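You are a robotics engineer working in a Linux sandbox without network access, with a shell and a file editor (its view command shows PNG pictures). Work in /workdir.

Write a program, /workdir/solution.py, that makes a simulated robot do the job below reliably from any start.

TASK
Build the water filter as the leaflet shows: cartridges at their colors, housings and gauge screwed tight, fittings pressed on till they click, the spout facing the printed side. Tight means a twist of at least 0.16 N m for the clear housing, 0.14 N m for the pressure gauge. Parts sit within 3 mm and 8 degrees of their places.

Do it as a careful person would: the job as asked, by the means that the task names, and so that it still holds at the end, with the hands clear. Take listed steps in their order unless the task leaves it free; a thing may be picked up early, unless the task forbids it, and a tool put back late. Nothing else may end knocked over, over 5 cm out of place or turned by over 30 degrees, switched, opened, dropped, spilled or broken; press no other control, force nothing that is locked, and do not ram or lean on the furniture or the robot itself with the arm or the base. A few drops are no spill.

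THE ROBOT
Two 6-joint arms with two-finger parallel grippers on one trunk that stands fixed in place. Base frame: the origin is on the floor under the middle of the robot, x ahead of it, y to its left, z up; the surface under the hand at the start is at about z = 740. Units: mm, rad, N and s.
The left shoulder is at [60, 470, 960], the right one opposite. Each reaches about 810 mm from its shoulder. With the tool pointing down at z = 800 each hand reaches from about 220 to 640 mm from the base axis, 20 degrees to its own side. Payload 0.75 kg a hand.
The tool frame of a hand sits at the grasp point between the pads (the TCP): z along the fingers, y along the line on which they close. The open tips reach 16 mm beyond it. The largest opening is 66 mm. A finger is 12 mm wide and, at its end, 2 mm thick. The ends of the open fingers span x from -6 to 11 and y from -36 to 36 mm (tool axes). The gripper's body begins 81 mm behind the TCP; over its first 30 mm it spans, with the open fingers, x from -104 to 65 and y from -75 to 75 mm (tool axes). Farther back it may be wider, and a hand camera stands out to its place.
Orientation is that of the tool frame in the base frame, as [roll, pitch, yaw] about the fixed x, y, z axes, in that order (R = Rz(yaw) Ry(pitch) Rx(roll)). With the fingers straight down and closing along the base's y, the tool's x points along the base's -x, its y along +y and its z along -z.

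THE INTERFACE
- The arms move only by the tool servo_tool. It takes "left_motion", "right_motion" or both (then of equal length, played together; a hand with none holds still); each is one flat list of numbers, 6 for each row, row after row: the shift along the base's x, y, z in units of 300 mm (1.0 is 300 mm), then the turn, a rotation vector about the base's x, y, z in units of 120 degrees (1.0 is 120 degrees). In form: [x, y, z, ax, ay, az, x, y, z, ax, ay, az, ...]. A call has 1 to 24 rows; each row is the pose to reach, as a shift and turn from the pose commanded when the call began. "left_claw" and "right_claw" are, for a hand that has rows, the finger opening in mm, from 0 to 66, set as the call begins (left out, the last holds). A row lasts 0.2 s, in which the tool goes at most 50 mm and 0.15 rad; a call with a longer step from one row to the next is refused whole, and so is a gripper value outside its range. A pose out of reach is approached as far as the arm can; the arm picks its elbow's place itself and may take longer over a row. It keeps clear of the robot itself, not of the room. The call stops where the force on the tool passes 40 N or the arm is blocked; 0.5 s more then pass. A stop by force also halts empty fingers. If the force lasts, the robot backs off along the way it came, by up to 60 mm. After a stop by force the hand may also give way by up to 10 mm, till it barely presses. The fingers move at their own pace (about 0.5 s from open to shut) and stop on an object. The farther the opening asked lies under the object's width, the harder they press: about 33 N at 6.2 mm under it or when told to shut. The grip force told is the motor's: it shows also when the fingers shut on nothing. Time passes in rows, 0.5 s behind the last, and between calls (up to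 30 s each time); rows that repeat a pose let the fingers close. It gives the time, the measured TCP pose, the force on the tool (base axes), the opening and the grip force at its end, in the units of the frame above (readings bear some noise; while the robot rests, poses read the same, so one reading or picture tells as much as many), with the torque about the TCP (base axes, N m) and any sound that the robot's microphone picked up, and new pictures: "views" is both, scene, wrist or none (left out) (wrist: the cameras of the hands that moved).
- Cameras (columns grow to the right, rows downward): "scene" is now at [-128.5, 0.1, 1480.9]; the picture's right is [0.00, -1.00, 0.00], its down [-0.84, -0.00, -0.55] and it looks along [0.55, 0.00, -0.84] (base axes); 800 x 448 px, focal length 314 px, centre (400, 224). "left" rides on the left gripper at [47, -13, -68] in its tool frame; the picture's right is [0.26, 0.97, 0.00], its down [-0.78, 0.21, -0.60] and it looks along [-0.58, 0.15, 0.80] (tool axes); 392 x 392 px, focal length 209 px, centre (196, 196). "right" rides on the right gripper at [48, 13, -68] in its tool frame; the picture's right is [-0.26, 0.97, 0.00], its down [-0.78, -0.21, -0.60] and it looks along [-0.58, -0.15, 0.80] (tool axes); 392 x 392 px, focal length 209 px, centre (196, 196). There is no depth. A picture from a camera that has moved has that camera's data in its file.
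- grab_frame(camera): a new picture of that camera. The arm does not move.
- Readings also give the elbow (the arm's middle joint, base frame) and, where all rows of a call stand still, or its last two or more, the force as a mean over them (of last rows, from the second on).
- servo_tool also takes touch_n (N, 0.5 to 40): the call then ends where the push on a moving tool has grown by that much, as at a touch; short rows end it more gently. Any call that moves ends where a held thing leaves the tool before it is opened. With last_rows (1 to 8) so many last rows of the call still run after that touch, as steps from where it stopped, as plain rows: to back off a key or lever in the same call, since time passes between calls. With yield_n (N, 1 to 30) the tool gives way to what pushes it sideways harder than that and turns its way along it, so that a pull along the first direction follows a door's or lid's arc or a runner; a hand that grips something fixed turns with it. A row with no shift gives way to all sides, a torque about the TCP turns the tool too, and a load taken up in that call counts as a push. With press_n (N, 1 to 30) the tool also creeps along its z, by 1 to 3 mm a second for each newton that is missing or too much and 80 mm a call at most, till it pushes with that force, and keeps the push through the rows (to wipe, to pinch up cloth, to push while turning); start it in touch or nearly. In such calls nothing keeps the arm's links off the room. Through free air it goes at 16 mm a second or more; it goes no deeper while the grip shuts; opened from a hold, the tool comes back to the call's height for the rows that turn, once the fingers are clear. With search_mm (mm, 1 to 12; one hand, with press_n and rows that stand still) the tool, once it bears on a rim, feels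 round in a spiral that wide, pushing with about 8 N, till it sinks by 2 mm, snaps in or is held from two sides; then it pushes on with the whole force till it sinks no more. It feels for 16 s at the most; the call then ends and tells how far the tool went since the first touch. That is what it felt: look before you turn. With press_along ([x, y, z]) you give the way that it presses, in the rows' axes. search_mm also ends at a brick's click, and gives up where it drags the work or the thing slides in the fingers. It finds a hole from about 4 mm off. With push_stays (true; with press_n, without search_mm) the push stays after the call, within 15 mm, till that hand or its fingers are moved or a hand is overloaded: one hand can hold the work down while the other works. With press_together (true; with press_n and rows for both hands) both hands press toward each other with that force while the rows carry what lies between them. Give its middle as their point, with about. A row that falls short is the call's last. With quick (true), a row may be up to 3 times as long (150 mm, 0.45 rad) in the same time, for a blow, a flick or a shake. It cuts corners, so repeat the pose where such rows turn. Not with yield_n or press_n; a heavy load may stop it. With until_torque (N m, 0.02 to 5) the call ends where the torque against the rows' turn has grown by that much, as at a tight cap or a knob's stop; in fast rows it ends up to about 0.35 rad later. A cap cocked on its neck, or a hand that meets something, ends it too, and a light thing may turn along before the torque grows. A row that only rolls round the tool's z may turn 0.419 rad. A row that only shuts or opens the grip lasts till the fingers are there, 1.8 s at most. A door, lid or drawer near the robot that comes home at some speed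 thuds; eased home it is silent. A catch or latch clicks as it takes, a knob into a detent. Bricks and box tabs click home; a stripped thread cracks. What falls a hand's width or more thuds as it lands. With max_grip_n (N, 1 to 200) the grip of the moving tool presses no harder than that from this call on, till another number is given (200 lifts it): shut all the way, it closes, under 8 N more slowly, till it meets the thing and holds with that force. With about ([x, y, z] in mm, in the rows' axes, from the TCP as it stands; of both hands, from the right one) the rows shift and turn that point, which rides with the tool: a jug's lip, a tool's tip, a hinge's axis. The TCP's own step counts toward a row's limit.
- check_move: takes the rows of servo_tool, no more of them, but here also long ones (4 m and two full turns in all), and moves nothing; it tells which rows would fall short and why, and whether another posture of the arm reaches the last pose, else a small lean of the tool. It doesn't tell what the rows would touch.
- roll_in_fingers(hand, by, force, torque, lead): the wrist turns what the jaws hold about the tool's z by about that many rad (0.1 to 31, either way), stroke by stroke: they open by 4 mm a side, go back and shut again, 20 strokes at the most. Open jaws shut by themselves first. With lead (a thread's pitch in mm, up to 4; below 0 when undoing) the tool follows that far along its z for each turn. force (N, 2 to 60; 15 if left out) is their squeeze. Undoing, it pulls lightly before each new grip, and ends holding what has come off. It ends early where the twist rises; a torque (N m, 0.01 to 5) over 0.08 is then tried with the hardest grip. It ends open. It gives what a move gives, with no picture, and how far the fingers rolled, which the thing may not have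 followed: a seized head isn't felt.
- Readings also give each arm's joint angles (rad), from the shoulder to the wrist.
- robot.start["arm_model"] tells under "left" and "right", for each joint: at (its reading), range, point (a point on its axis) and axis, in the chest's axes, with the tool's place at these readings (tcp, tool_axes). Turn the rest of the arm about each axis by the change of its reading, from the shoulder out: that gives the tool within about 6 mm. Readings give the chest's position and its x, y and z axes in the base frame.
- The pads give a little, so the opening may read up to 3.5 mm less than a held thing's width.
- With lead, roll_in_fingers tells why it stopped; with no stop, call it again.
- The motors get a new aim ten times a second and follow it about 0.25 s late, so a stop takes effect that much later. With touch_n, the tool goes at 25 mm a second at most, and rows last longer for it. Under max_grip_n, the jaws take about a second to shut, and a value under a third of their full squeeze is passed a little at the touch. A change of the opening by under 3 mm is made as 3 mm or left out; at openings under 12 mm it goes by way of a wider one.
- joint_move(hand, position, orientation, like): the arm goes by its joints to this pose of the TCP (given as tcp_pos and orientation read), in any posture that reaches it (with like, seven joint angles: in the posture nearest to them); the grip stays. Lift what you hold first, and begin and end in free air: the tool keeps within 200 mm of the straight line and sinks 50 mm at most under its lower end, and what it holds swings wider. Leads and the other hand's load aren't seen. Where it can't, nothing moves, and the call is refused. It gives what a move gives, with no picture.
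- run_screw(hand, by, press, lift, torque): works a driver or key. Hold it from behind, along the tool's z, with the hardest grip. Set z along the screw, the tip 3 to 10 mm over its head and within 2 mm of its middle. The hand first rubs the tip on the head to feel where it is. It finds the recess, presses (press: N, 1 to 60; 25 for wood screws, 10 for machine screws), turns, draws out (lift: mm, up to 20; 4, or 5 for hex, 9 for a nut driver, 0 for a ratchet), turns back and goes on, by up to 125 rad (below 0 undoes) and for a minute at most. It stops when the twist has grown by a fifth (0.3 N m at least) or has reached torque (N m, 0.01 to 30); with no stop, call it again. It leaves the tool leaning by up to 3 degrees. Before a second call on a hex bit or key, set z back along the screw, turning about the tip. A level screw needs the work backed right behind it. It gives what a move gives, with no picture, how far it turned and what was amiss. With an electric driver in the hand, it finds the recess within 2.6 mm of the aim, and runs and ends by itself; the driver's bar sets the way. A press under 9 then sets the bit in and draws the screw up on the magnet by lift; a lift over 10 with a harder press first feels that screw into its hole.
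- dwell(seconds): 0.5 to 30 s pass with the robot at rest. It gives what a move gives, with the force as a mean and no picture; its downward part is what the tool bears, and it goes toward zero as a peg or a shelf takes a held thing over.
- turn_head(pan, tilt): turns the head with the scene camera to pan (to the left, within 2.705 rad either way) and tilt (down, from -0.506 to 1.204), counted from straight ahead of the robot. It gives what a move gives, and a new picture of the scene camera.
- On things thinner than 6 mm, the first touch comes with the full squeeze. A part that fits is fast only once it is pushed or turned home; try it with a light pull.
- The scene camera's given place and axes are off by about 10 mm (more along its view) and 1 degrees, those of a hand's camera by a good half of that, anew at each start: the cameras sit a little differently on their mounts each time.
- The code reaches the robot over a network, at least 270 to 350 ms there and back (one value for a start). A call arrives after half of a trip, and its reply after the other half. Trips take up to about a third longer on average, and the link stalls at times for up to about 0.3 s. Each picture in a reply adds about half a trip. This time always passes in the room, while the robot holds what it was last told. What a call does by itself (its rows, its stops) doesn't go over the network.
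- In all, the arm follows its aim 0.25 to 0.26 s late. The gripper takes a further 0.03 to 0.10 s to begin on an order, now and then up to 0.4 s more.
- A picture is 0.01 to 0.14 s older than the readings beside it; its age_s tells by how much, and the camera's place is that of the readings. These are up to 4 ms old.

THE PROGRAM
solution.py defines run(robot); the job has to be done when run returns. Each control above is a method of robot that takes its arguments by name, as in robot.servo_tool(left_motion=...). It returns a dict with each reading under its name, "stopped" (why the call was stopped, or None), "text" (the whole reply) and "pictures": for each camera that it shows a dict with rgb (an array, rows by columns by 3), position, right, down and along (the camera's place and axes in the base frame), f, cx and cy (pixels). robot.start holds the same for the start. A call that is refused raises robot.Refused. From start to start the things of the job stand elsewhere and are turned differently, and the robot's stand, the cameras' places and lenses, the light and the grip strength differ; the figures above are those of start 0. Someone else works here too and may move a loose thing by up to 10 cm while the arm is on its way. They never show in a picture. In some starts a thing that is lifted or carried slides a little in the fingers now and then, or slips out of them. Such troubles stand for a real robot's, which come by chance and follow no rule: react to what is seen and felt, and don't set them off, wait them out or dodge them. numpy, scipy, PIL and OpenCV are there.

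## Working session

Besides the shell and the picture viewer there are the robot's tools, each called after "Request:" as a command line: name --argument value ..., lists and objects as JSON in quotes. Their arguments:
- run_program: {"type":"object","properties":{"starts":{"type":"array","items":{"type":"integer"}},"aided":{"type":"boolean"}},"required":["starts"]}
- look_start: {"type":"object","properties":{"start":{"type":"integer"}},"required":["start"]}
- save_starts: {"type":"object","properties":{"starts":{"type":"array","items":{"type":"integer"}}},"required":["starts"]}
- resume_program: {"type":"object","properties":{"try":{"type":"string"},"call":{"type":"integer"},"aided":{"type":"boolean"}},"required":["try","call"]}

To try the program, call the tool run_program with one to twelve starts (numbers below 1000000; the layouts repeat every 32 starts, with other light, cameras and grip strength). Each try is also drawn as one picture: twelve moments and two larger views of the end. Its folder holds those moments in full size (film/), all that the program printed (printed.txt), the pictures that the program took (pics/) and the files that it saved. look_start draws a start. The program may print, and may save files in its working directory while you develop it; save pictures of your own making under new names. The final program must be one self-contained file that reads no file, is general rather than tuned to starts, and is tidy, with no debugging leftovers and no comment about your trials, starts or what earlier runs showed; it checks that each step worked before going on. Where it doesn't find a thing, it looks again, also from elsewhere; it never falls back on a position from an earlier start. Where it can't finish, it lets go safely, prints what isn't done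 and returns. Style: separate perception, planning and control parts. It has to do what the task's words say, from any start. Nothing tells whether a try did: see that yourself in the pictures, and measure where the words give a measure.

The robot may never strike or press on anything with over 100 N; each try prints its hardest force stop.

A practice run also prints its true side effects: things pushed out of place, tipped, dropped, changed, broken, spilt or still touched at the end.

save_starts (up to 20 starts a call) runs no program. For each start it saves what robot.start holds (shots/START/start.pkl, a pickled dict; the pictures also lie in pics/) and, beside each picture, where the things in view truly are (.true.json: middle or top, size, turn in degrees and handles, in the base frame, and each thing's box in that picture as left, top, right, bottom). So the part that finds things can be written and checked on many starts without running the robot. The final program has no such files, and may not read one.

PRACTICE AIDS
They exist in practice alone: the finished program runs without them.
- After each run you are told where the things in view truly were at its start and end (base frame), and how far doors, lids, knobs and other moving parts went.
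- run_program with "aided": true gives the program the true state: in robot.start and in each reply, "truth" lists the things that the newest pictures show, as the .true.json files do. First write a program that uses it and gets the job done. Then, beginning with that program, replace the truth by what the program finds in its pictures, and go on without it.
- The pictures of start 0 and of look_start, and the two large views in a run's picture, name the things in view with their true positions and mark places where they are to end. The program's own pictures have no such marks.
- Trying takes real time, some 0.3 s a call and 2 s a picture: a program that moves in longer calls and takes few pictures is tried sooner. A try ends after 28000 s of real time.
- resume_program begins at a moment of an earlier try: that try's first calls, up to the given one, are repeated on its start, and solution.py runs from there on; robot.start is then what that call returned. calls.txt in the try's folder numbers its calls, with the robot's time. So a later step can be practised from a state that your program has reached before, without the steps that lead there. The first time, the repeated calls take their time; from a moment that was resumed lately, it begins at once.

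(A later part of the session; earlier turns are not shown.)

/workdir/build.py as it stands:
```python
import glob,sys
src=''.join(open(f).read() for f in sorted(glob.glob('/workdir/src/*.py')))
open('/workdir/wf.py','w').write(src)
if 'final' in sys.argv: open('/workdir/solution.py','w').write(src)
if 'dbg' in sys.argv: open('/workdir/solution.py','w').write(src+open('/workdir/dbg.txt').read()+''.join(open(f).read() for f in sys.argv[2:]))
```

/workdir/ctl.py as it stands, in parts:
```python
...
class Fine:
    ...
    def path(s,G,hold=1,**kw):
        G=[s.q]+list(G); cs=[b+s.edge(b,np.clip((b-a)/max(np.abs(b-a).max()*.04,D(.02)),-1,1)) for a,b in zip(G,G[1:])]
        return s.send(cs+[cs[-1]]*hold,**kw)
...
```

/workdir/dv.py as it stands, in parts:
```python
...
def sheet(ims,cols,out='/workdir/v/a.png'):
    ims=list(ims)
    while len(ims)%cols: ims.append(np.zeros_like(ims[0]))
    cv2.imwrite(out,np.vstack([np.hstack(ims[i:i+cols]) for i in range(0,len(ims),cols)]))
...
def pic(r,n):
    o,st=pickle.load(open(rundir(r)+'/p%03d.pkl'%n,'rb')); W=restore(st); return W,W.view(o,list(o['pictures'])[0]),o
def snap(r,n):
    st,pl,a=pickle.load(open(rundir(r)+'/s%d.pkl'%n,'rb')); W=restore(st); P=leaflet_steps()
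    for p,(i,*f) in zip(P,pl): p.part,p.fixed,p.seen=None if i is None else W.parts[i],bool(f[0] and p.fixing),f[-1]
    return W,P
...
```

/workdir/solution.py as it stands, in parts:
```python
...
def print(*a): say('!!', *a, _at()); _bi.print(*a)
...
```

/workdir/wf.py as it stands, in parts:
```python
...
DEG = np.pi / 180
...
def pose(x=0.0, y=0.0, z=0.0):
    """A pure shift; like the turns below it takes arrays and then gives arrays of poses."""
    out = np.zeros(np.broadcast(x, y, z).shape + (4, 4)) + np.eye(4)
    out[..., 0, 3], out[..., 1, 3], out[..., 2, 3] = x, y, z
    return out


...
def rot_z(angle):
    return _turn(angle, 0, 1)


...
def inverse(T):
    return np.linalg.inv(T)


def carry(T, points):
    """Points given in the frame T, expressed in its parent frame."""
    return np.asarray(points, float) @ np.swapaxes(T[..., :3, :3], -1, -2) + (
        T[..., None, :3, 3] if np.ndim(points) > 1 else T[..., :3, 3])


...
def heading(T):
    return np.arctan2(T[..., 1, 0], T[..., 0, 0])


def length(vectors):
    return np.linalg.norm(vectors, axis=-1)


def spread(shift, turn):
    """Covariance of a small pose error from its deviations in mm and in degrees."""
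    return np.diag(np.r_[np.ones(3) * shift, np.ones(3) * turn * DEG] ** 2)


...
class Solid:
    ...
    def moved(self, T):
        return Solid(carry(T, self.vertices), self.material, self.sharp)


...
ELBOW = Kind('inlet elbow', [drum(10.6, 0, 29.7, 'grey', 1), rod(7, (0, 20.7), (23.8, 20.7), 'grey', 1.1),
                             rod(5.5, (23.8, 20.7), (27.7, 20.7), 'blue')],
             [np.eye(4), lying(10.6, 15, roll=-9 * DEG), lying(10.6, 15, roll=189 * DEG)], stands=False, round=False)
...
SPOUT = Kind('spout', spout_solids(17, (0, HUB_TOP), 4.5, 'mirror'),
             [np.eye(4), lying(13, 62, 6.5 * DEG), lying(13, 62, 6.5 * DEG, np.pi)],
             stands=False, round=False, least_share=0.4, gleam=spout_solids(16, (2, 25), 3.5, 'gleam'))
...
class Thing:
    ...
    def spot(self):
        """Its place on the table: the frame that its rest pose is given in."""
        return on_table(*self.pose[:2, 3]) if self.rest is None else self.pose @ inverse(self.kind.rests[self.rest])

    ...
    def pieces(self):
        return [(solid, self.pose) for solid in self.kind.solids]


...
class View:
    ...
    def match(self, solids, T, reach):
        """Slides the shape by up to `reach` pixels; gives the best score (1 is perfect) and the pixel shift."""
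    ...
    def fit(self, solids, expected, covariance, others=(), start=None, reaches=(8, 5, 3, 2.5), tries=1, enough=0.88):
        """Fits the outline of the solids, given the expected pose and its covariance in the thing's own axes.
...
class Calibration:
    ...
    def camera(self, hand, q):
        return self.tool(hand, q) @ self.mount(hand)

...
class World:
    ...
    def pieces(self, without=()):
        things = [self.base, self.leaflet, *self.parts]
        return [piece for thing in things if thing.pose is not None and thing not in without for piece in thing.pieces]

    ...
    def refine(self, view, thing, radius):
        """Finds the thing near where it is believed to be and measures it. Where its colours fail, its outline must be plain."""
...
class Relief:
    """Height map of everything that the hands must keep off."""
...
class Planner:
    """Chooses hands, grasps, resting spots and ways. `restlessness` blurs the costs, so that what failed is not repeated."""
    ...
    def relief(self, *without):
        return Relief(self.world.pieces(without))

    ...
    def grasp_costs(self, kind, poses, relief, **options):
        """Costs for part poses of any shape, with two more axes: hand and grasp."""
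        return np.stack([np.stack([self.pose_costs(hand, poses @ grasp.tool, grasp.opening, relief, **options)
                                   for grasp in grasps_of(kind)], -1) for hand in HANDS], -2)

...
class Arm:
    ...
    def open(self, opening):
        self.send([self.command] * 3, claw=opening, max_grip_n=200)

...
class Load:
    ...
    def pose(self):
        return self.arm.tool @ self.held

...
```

View /workdir/v/a.png

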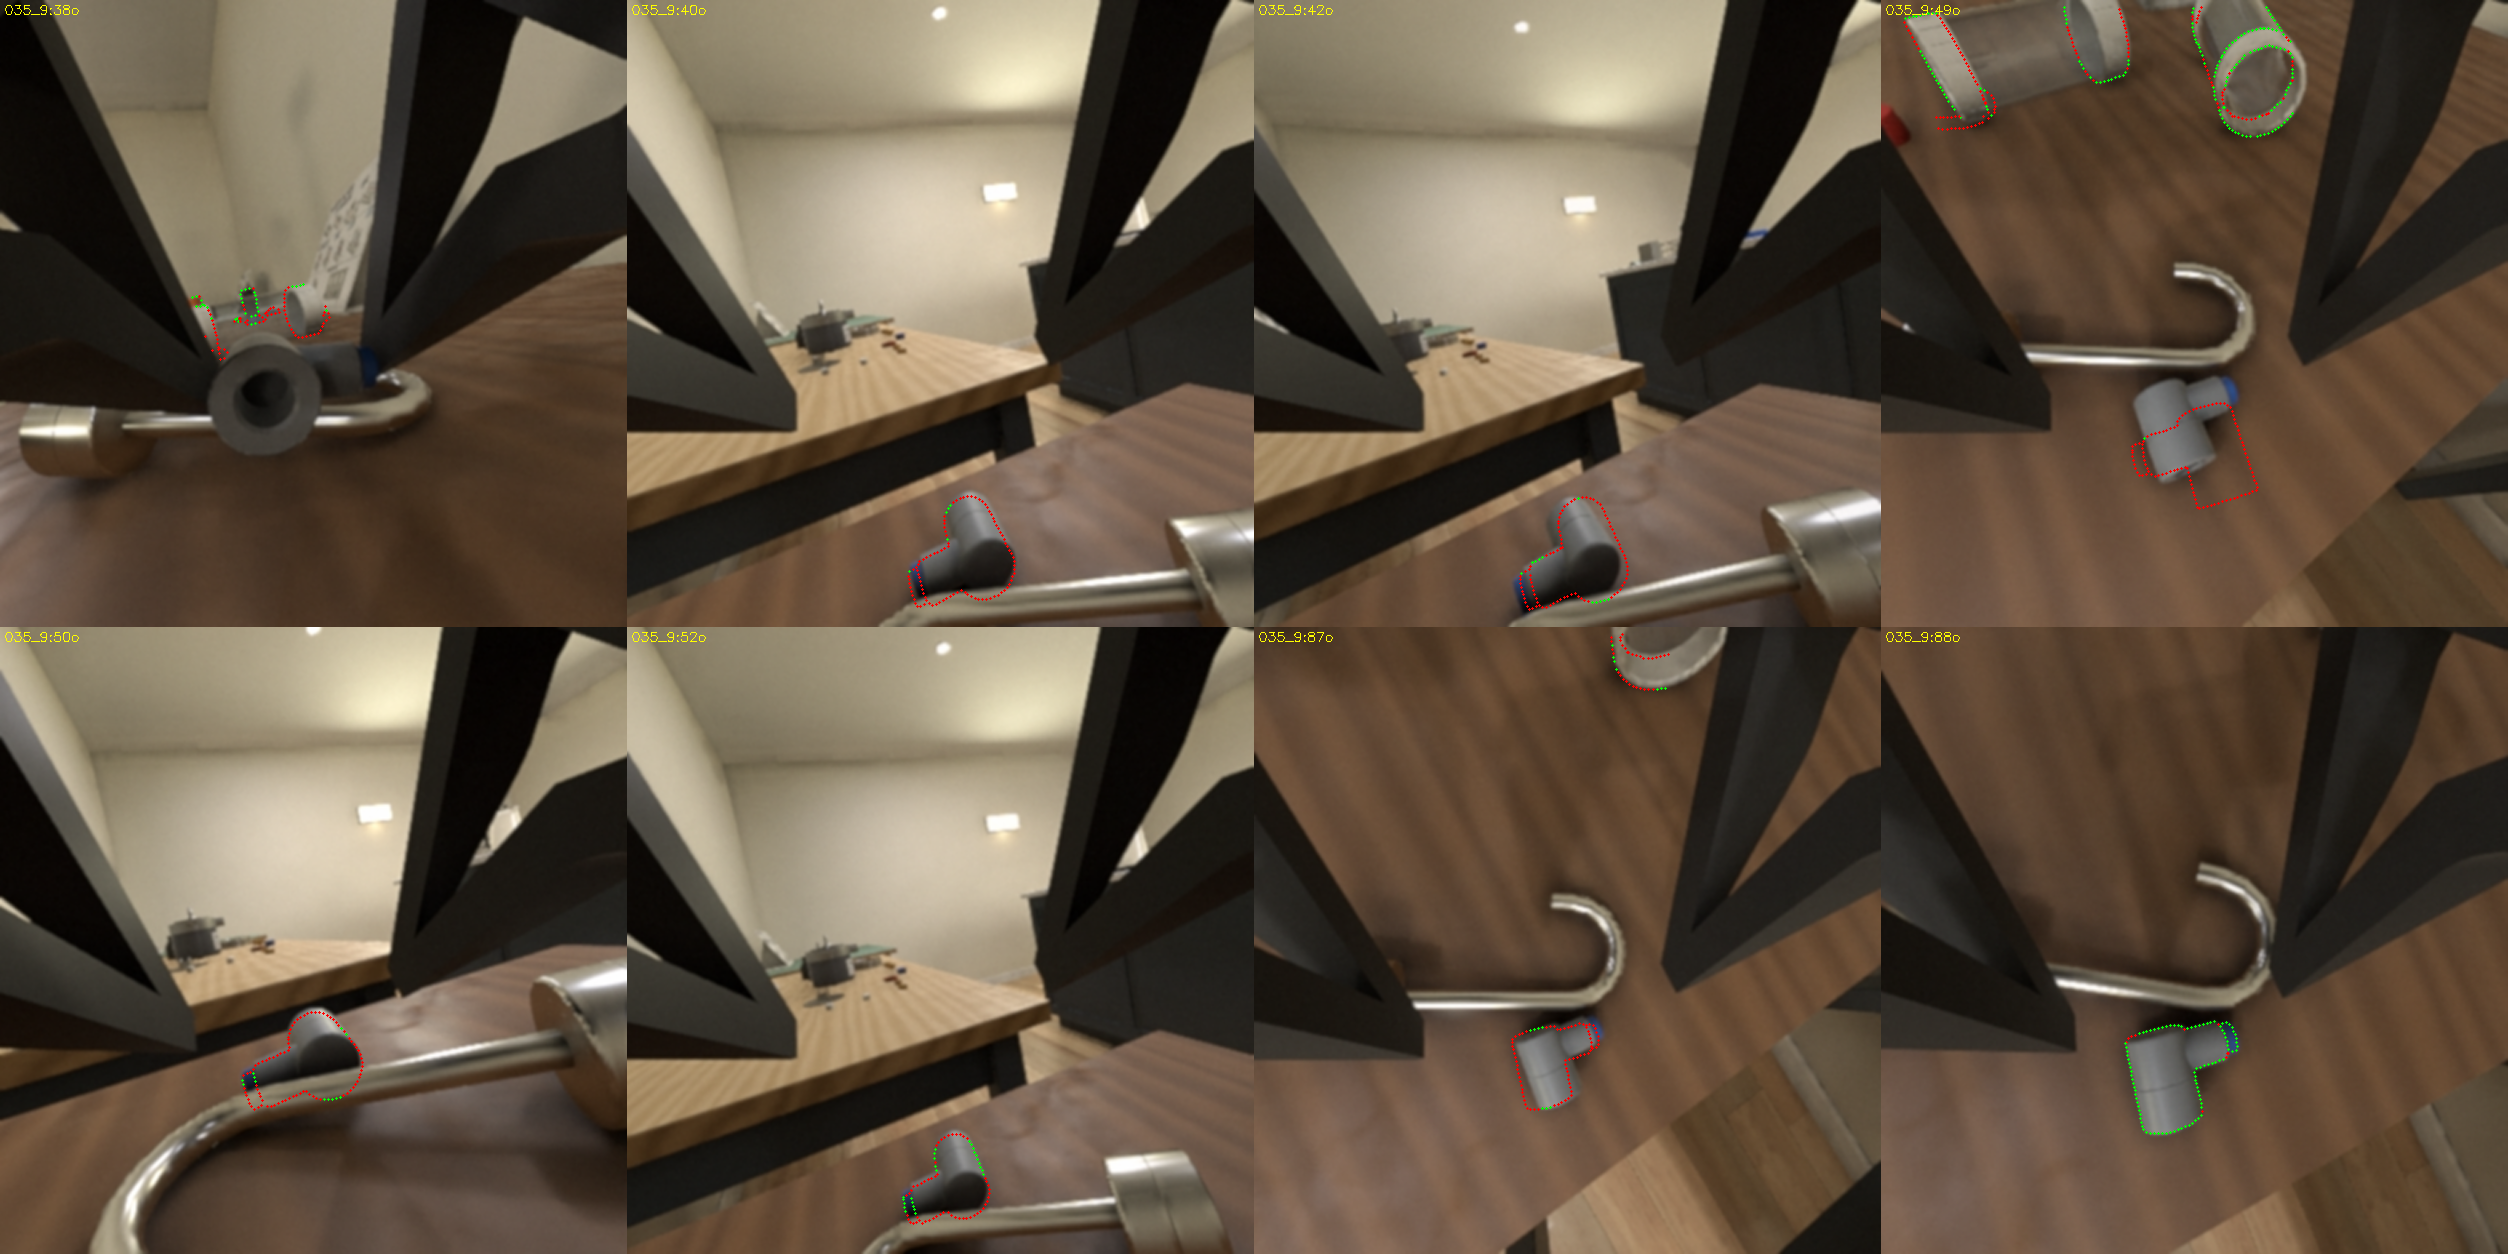

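```bash
cd /workdir; head -34 runs/035_start9/t.txt | cut -c1-200; echo; head -32 runs/035_start23/t.txt | cut -c1-200; python3 - <<'EOF'
from dv import *
ims=[]
for r,n in (('035_start9',1),('035_start23',1)):
    W,v,o=pic(r,31 if '9' in r else 39); print(v.size)
    ims.append(cv2.resize(v.image[:,:,::-1].astype(np.uint8),None,fx=2,fy=2)[150:750])
sheet(ims,1)
EOF
```

```text
    base p1 share 1.00 n175 moved [ 4.7 -0.4 -0. ] est-true [-6.4 15.4] -0.1
    discover p1 ['pressure gauge']
  calibrated {'left': 6, 'right': 6} [34 p13 214s]
    discover p13 ['pressure gauge']
    refine p13 orange cartridge r25 ok share 0.98 n52 [516.  175.2] rest 0 est-true [-1.5  0.5  0. ] tilt 0/0
    refine p13 green flow knob r25 ok share 0.96 n27 [ 426.4 -146.2] rest 0 est-true [ 0.9 -0.9  0. ] tilt 0/0
    refine p13 clear housing r25 ok share 0.88 n61 [ 552.5 -210.3] rest 1 est-true [-0.   0.   0.8] tilt 90/90
    refine p13 blue cap r25 ok share 1.00 n36 [422.7 157.4] rest 0 est-true [0.2 0.7 0.5] tilt 0/0
    refine p13 blue cap r25 ok share 0.94 n34 [648.9 149. ] rest 0 est-true [ 1.4 -0.7  0.5] tilt 0/0
    refine p13 rubber seal r25 ok share 0.86 n60 [530.5 300.6] rest 0 est-true [0.  0.9 0.5] tilt 0/0
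    refine p13 clear housing r3 ok share 0.94 n139 [ 553.1 -210.3] rest 1 est-true [ 0.6 -0.   0.8] tilt 90/90
    refine p13 clear housing r25 ok share 0.95 n116 [ 571.3 -306.6] rest 1 est-true [0.8 0.7 0.8] tilt 90/90
    refine p13 red port cap r25 ok share 1.00 n26 [ 461.6 -314. ] rest 0 est-true [1.1 0.3 0.5] tilt 0/0
    refine p14 black cartridge r25 ok share 0.96 n55 [673.5 318.3] rest 0 est-true [1.  0.6 0. ] tilt 0/0
    refine p14 blue cap r25 ok share 1.00 n38 [751.1 396.4] rest 0 est-true [1.6 1.7 0.5] tilt 0/0
    refine p14 rubber seal r25 ok share 0.81 n34 [639.7 406. ] rest 0 est-true [0.2 0.3 0.5] tilt 0/0
    discover p14 [('pressure gauge', None)]
    discover p15 [('pressure gauge', None)]
    discover p16 [('pressure gauge', None)]
    refine p17 rubber seal r25 ok share 0.71 n24 [376.4 414.1] rest 0 est-true [-0.1  0.4  0.5] tilt 0/0
    discover p17 [('pressure gauge', None)]
    refine p18 clear housing r25 ok share 0.90 n91 [ 707.3 -380.8] rest 1 notruth
    refine p18 inlet elbow r25 ok share 0.27 n12 [ 688.9 -172.6] rest 2 est-true [2.3 8.7 1.6] tilt 91/90
    discover p18 [('pressure gauge', None)]
    discover p19 [('pressure gauge', None)]
    discover p20 [('pressure gauge', None)]
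    discover p21 [('pressure gauge', [405.0, -281.0])]
    base p22 share 1.00 n175 moved [ 0. -0. -0.] est-true [-3.6  3.7] -0.3
    refine p23 blue cap r2 ok share 1.00 n96 [422.8 156.7] rest 0 est-true [0.3 0.  0.5] tilt 0/0
    refine p23 orange cartridge r2 ok share 0.99 n140 [518.7 175.1] rest 0 est-true [1.2 0.4 0. ] tilt 0/0
  pick blue cap left cost 2.5 grasp 7 w 22 lean 0>0 to [505. 600.] rest 0 [62 p23 457s]
    refine p24 blue cap r5 ok share 1.00 n103 [423.  157.1] rest 0 est-true [0.6 0.4 0.5] tilt 0/0
    glide left -0.5 [ 0.8 -0.9  0.5 -0.2 -0.2  0.4] F -0.3 [66 p24 462s]
    gripped w 20.2 err [ 0.1 -0.2  0.7 -0.3  0.1 -0. ] q [-41.  42.  84.   1.  54. -22.] [70 p24 465s]

    base p1 share 0.99 n204 moved [-6.8 -4.1 -0.4] est-true [ -9.7 -13.1] -0.0
    discover p1 ['inlet elbow']
  calibrated {'left': 6, 'right': 6} [36 p13 225s]
    discover p13 ['inlet elbow']
    refine p13 pressure gauge r25 ok share 0.67 n37 [ 442.5 -238.7] rest 0 est-true [1.2 0.6 0.2] tilt 0/0
    refine p13 red port cap r25 ok share 1.00 n29 [ 380.  -273.4] rest 0 est-true [ 1.6 -1.1  0.5] tilt 0/0
    refine p13 rubber seal r25 ok share 0.74 n35 [ 398.9 -129.6] rest 0 est-true [ 0.6 -0.3  0.5] tilt 0/0
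    refine p13 blue cap r25 ok share 1.00 n49 [429.2 122.5] rest 0 est-true [-0.1 -0.2  0.5] tilt 0/0
    refine p13 green flow knob r25 ok share 1.00 n33 [410.7 -13.8] rest 0 est-true [ 0.4 -0.5  0. ] tilt 0/0
    refine p13 blue cap r25 ok share 1.00 n61 [511.9 197.8] rest 0 est-true [-0.5 -0.9  0.5] tilt 0/0
    refine p13 white cartridge r25 ok share 1.00 n56 [591.2 249.5] rest 0 est-true [-1.1 -0.2  0. ] tilt 0/0
    refine p13 clear housing r25 ok share 0.79 n92 [ 649.  -283.8] rest 1 est-true [0.7 0.5 0.8] tilt 90/90
    refine p13 clear housing r25 ok share 0.64 n91 [ 585.8 -377.6] rest 1 est-true [0.5 0.6 0.8] tilt 90/90
    refine p13 blue cap r2 ok share 1.00 n71 [428.5 123. ] rest 0 est-true [-0.8  0.3  0.5] tilt 0/0
    refine p14 orange cartridge r25 ok share 0.99 n69 [683.2 226. ] rest 0 est-true [-3.1  0.3  0. ] tilt 0/0
    refine p14 black cartridge r25 ok share 1.00 n60 [596.7 373.6] rest 0 est-true [-1.6 -1.2  0. ] tilt 0/0
    refine p14 rubber seal r25 ok share 0.73 n32 [730.9 343.4] rest 0 est-true [-4.4 -0.3  0.5] tilt 0/0
    discover p14 [('inlet elbow', None)]
    discover p15 [('inlet elbow', None)]
    discover p16 [('inlet elbow', None)]
    discover p17 [('inlet elbow', [300.0, 250.0])]
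    refine p18 clear housing r25 ok share 0.78 n83 [ 574.5 -483.5] rest 1 notruth
    refine p20 rubber seal r25 ok share 0.79 n27 [382.8 199.4] rest 0 est-true [-1.6 -0.3  0.5] tilt 0/0
    refine p21 spout r25 ok share 0.88 n99 [ 445.8 -477.4] rest 1 notruth
    base p22 share 0.99 n202 moved [0.  0.1 0. ] est-true [4.2 0.7] 0.4
    discover p22 [('inlet elbow', None)]
    refine p23 blue cap r2 ok share 1.00 n93 [427.6 121.8] rest 0 est-true [-1.8 -0.9  0.5] tilt 0/0
    refine p23 blue cap r2 ok share 0.99 n81 [510.1 197.8] rest 0 est-true [-2.2 -0.9  0.5] tilt 0/0
  pick blue cap left cost 3.7 grasp 7 w 22 lean 0>0 to [355. 330.] rest 0 [65 p23 416s]
    refine p24 blue cap r5 ok share 1.00 n100 [427.9 121.9] rest 0 est-true [-1.5 -0.8  0.5] tilt 0/0
    glide left -0.7 [ 0.8 -1.2  0.7 -0.3 -0.2  0.1] F 0.9 [70 p24 421s]
    gripped w 19.5 err [-0.9 -0.1 -1.8 -0.3 -0.2 -0.1] q [-43.  46.  75.  -1.  61.   1.] [74 p24 425s]
[800 448]
[800 448]
```

View /workdir/v/a.png

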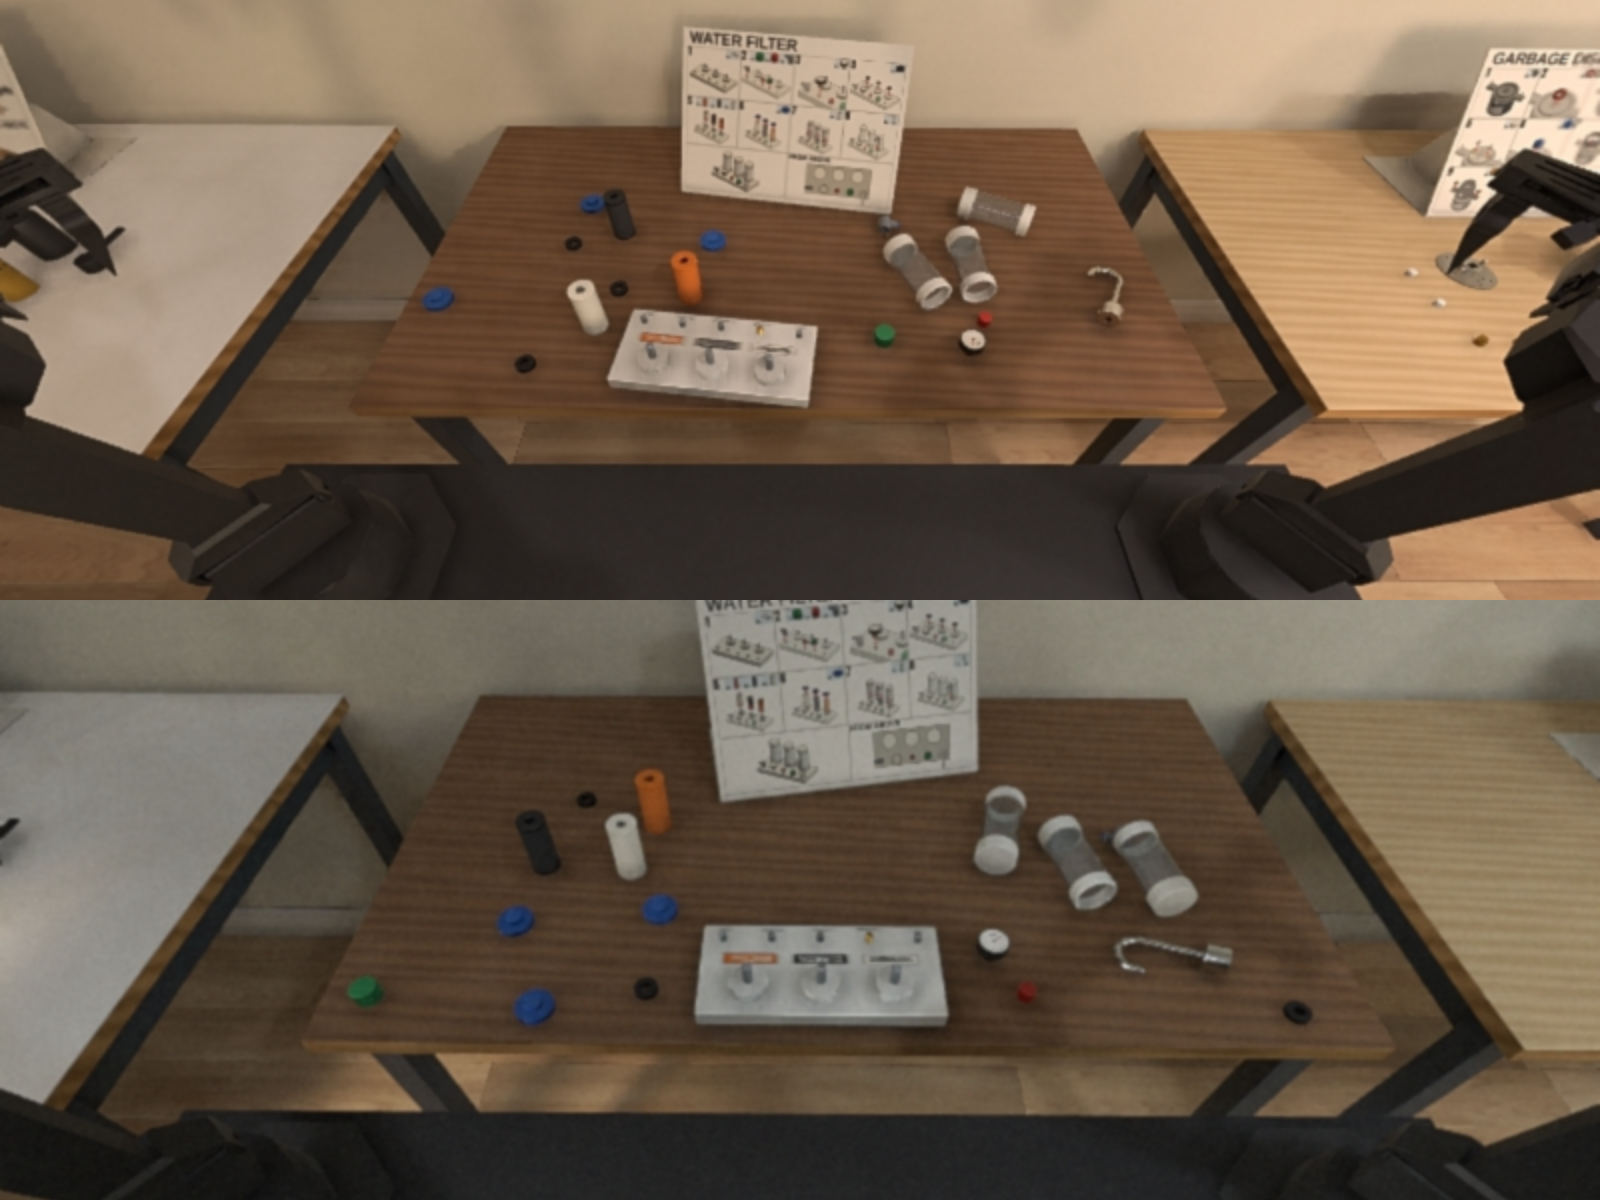

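```bash
cd /workdir; grep -n -B12 -A4 "a pose is out of reach" runs/035_start4/t.txt | cut -c1-200; cat > t43.py <<'EOF'
from dv import *
import re
# free fit of the lying spout in close views
out=[]
for d in sorted(glob.glob('runs/03[125]_start*')):
    r=os.path.basename(d)
    for l in open(d+'/t.txt'):
        m=re.match(r'    refine p(\d+) spout r(\d+) ok',l)
        if not m or int(m[2])>5: continue
        W,v,o=pic(r,int(m[1])); t=[t for t in W.parts if t.kind is SPOUT][0]
        if t.pose is None or not W.refine(v,t,5) or t.rest==0: continue
        dist=length(v.camera[:3,3]-t.pose[:3,3])
        if dist>260: continue
        res=[]
        for roll in (-9,-6,-3,0,3,6,9):
            rest=SPOUT.rests[t.rest]@rot_z(roll*DEG)
            f=v.fit([s.moved(rest) for s in SPOUT.gleam],t.spot,spread((5,5,.3),(.1,.1,12)),W.pieces([t])+v.screens,tries=2)
            res.append(f.points)
        tip=carry(SPOUT.rests[t.rest]@rot_z(6*DEG),(48,0,96))[2]
        print(r,m[1],'rest',t.rest,'d %.0f'%dist,res,'tip z at +6: %.1f'%tip)
EOF
python3 t43.py
```

```text
264-    base p104 share 0.99 n165 moved [-0.2 -0.3  0. ] est-true [-2.1  4.2] 0.5
265-    measure p105 rubber seal ok share 0.92 n47 [-0.2  1.  -0.4  0.2  0.6  0.5] est-true [-0.4 -0.1 -3.3] tilt 25/18
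266-    refine p105 rubber seal r3 ok share 0.92 n47 [491.4 125.8] rest None est-true [-0.4 -0.1 -3.3] tilt 25/18
267-    measure p105 rubber seal ok share 0.90 n47 [ 0.   0.1 -0.2  0.5  0.6  0.3] est-true [-0.4 -0.1 -3.5] tilt 25/18
268-    refine p105 rubber seal r3 ok share 0.90 n47 [491.5 125.8] rest None est-true [-0.4 -0.1 -3.5] tilt 25/18
269-  pick rubber seal left cost 0.8 grasp 7 w 30 lean 18>0 to [489.7 125.9] rest None [663 p105 1367s]
270-    measure p106 rubber seal ok share 0.81 n64 [-0.7 -0.2  0.8  1.  -0.4  0.2] est-true [-0.5  0.4 -2.6] tilt 25/18
271-    refine p106 rubber seal r5 ok share 0.81 n64 [491.5 126.3] rest None est-true [-0.5  0.4 -2.6] tilt 25/18
272-    glide left -0.4 [ 0.6 -1.1  0.4 -0.  -0.1 -0.3] F 0.4 [670 p106 1374s]
273-    gripped w 30.7 err [-0.3  0.8 -3.1 -0.1  0.1 -0.1] q [-46.  53.  53.  20.  78.  97.] [674 p106 1381s]
274-    base p107 share 0.96 n363 moved [-0.3 -0.1  0. ] est-true [-2.1  4.5] 0.5
275-    held p107 rubber seal share 0.70 n63 [  0.9  -0.1   3.2  -0.1 -24.   -0.1] est-true [-0.1 -0.7 -1.4] tilt 30/24
276:!! Mishap: a pose is out of reach [676 p107 1388s]
277-STEP rubber seal of stage 3    [681 p107 1397s]
278-    base p108 share 0.96 n169 moved [ 0.2  0.1 -0. ] est-true [-2.1  4.3] 0.5
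279-    discover p108 [('rubber seal', None)]
280-    discover p109 [('rubber seal', None)]
032_start10 46 rest 1 d 192 [106, 102, 120, 134, 126, 111, 109] tip z at +6: 14.1
032_start8 26 rest 1 d 228 [121, 119, 128, 137, 131, 126, 122] tip z at +6: 14.1
035_start10 44 rest 1 d 170 [104, 90, 113, 136, 139, 127, 110] tip z at +6: 14.1
035_start27 185 rest 1 d 146 [98, 99, 99, 103, 100, 90, 92] tip z at +6: 14.1
035_start27 186 rest 1 d 137 [108, 109, 110, 107, 112, 105, 108] tip z at +6: 14.1
035_start27 189 rest 1 d 142 [159, 142, 153, 189, 193, 179, 159] tip z at +6: 14.1
035_start27 190 rest 1 d 130 [164, 156, 143, 204, 196, 163, 146] tip z at +6: 14.1
035_start9 238 rest 1 d 118 [105, 126, 138, 137, 97, 95, 90] tip z at +6: 14.1
035_start9 241 rest 1 d 166 [98, 108, 119, 104, 87, 89, 87] tip z at +6: 14.1
035_start9 241 rest 1 d 166 [98, 108, 119, 104, 87, 89, 87] tip z at +6: 14.1
035_start9 242 rest 1 d 111 [84, 87, 111, 91, 81, 77, 75] tip z at +6: 14.1
035_start9 245 rest 1 d 136 [171, 162, 182, 216, 207, 154, 163] tip z at +6: 14.1
035_start9 246 rest 1 d 128 [169, 173, 187, 219, 199, 169, 156] tip z at +6: 14.1
```

```bash
cd /workdir; cat > t44.py <<'EOF'
from dv import *
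f=sorted(glob.glob('runs/035_start19/s*.pkl'))[0]
W,P=snap('035_start19',int(f.split('/s')[-1][:-4])); pl=Planner(W)
t=[t for t in W.parts if t.kind is ELBOW][0]; print(t.spot[:3,3],heading(t.spot)/DEG,t.rest,t.doubt,carry(inverse(W.leaflet.pose),t.spot[:3,3]))
for d in range(-90,91,10):
    T=t.spot@rot_z(d*DEG)@ELBOW.rests[t.rest]
    print(d,[int(np.isfinite(pl.grasp_costs(ELBOW,T[None],R)).sum()) for R in (pl.relief(t),Relief(W.leaflet.pieces),Relief([]))],end='; ')
EOF
python3 t44.py; cat adj.py | head -40
```

```text
[ 698.47 -168.06  740.  ] 57.994753291217876 2 2.198044235197553 [  30.51 -282.17   -0.01]
-90 [0, 0, 0]; -80 [0, 0, 0]; -70 [0, 0, 0]; -60 [0, 2, 2]; -50 [0, 2, 2]; -40 [0, 2, 2]; -30 [0, 1, 1]; -20 [0, 2, 2]; -10 [0, 1, 1]; 0 [0, 0, 0]; 10 [0, 0, 0]; 20 [0, 0, 0]; 30 [0, 6, 6]; 40 [0, 4, 4]; 50 [0, 2, 2]; 60 [0, 0, 0]; 70 [0, 4, 4]; 80 [0, 6, 6]; 90 [0, 2, 2]; from t2 import *
from scipy.optimize import least_squares
def sdist(v,solid,T,q):
    c=v.contour(solid,v.local(T))
    if c is None: return np.full(len(q),99.)
    p=c[1]; e=np.roll(p,-1,0)-p; L=length(e); k=L>1e-6; n=e[k,::-1]*(1,-1)/L[k,None]
    return (q@n.T-(p[k]*n).sum(1)).max(1)
def adjust(groups,model,p,rest=lambda p:np.eye(4),reaches=(8,5,3,2.5),free=None,prior=3.):
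    "groups: list of [spot, [(view,others)]]"
    keys=free or list(p); p=dict(p); n=len(keys)
    for reach in reaches:
        S=model(p); M=[]
        for gi,(spot,V) in enumerate(groups):
            T=spot@rest(p)
            for v,oth in V:
                P,px,nn,st=v.outline(S,T,oth)
                if len(P)<6: continue
                d,c=v.edge_offsets(px,nn,st,reach); own=np.abs([sdist(v,s,T,px) for s in S]).argmin(0)
                for k in set(own): m=(own==k)&(c>.2); M.append((gi,v,k,(px+nn*d[:,None])[m]))
        def res(x,only=None):
            pp={**p,**{k:p[k]+x[i] for i,k in enumerate(keys)}}; S=model(pp); R=rest(pp)
            Ts=[g[0]@pose(*x[n+3*i:][:2])@rot_z(x[n+3*i+2]*DEG)@R for i,g in enumerate(groups)]
            return np.concatenate([sdist(v,S[k],Ts[gi],q) for gi,v,k,q in M]+[x/prior])
        x=least_squares(res,np.zeros(n+3*len(groups)),loss='cauchy',f_scale=max(reach/4,.5),diff_step=None,max_nfev=4,x_scale=1).x
        for i,k in enumerate(keys): p[k]=round(p[k]+float(x[i]),2)
        for i,g in enumerate(groups): g[0]=g[0]@pose(*x[n+3*i:][:2])@rot_z(x[n+3*i+2]*DEG)
    r=res(x*0); print(p,'n',len(r),'in',(abs(r)<1).mean().round(2)); return p
def hand_views(s):
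    cal=getcal(s); L=data(s); return cal,[hview(cal,l) for l in L[3:]]
if __name__=='__main__':
    def leaf(p): return [box((0,3),(-p['w'],p['w']),(0,p['h']),'white').moved(rot_y(p['t']*DEG))]
    G=[]
    for s,x,y,a in((0,685,110,-4),(1,730,135,-3),(9,765,10,9),(3,665,60,-7)):
        cal,V=hand_views(s); sv=sview(cal,data(s))
        f=sv.fit(leaf(dict(w=210,h=297,t=15)),on_table(x,y,-a*DEG*-1),spread((30,30,.1),(.01,6,6)),reaches=(12,8,5,3),tries=5); print(f.pose[:3,3],rotation_vector(f.pose)/DEG,f.share)
        G.append([on_table(*f.pose[:2,3],heading(f.pose)),[(sv,[])]+[(v,v.screens) for v in V[:6]+V[-11:]]])
    p=adjust(G,leaf,dict(w=210,h=297,t=15),reaches=(10,8,5,3))
    sheet([draw(v,[(leaf(p),G[1][0],o)],1,True) for v,o in G[1][1][1:9]],4)
```

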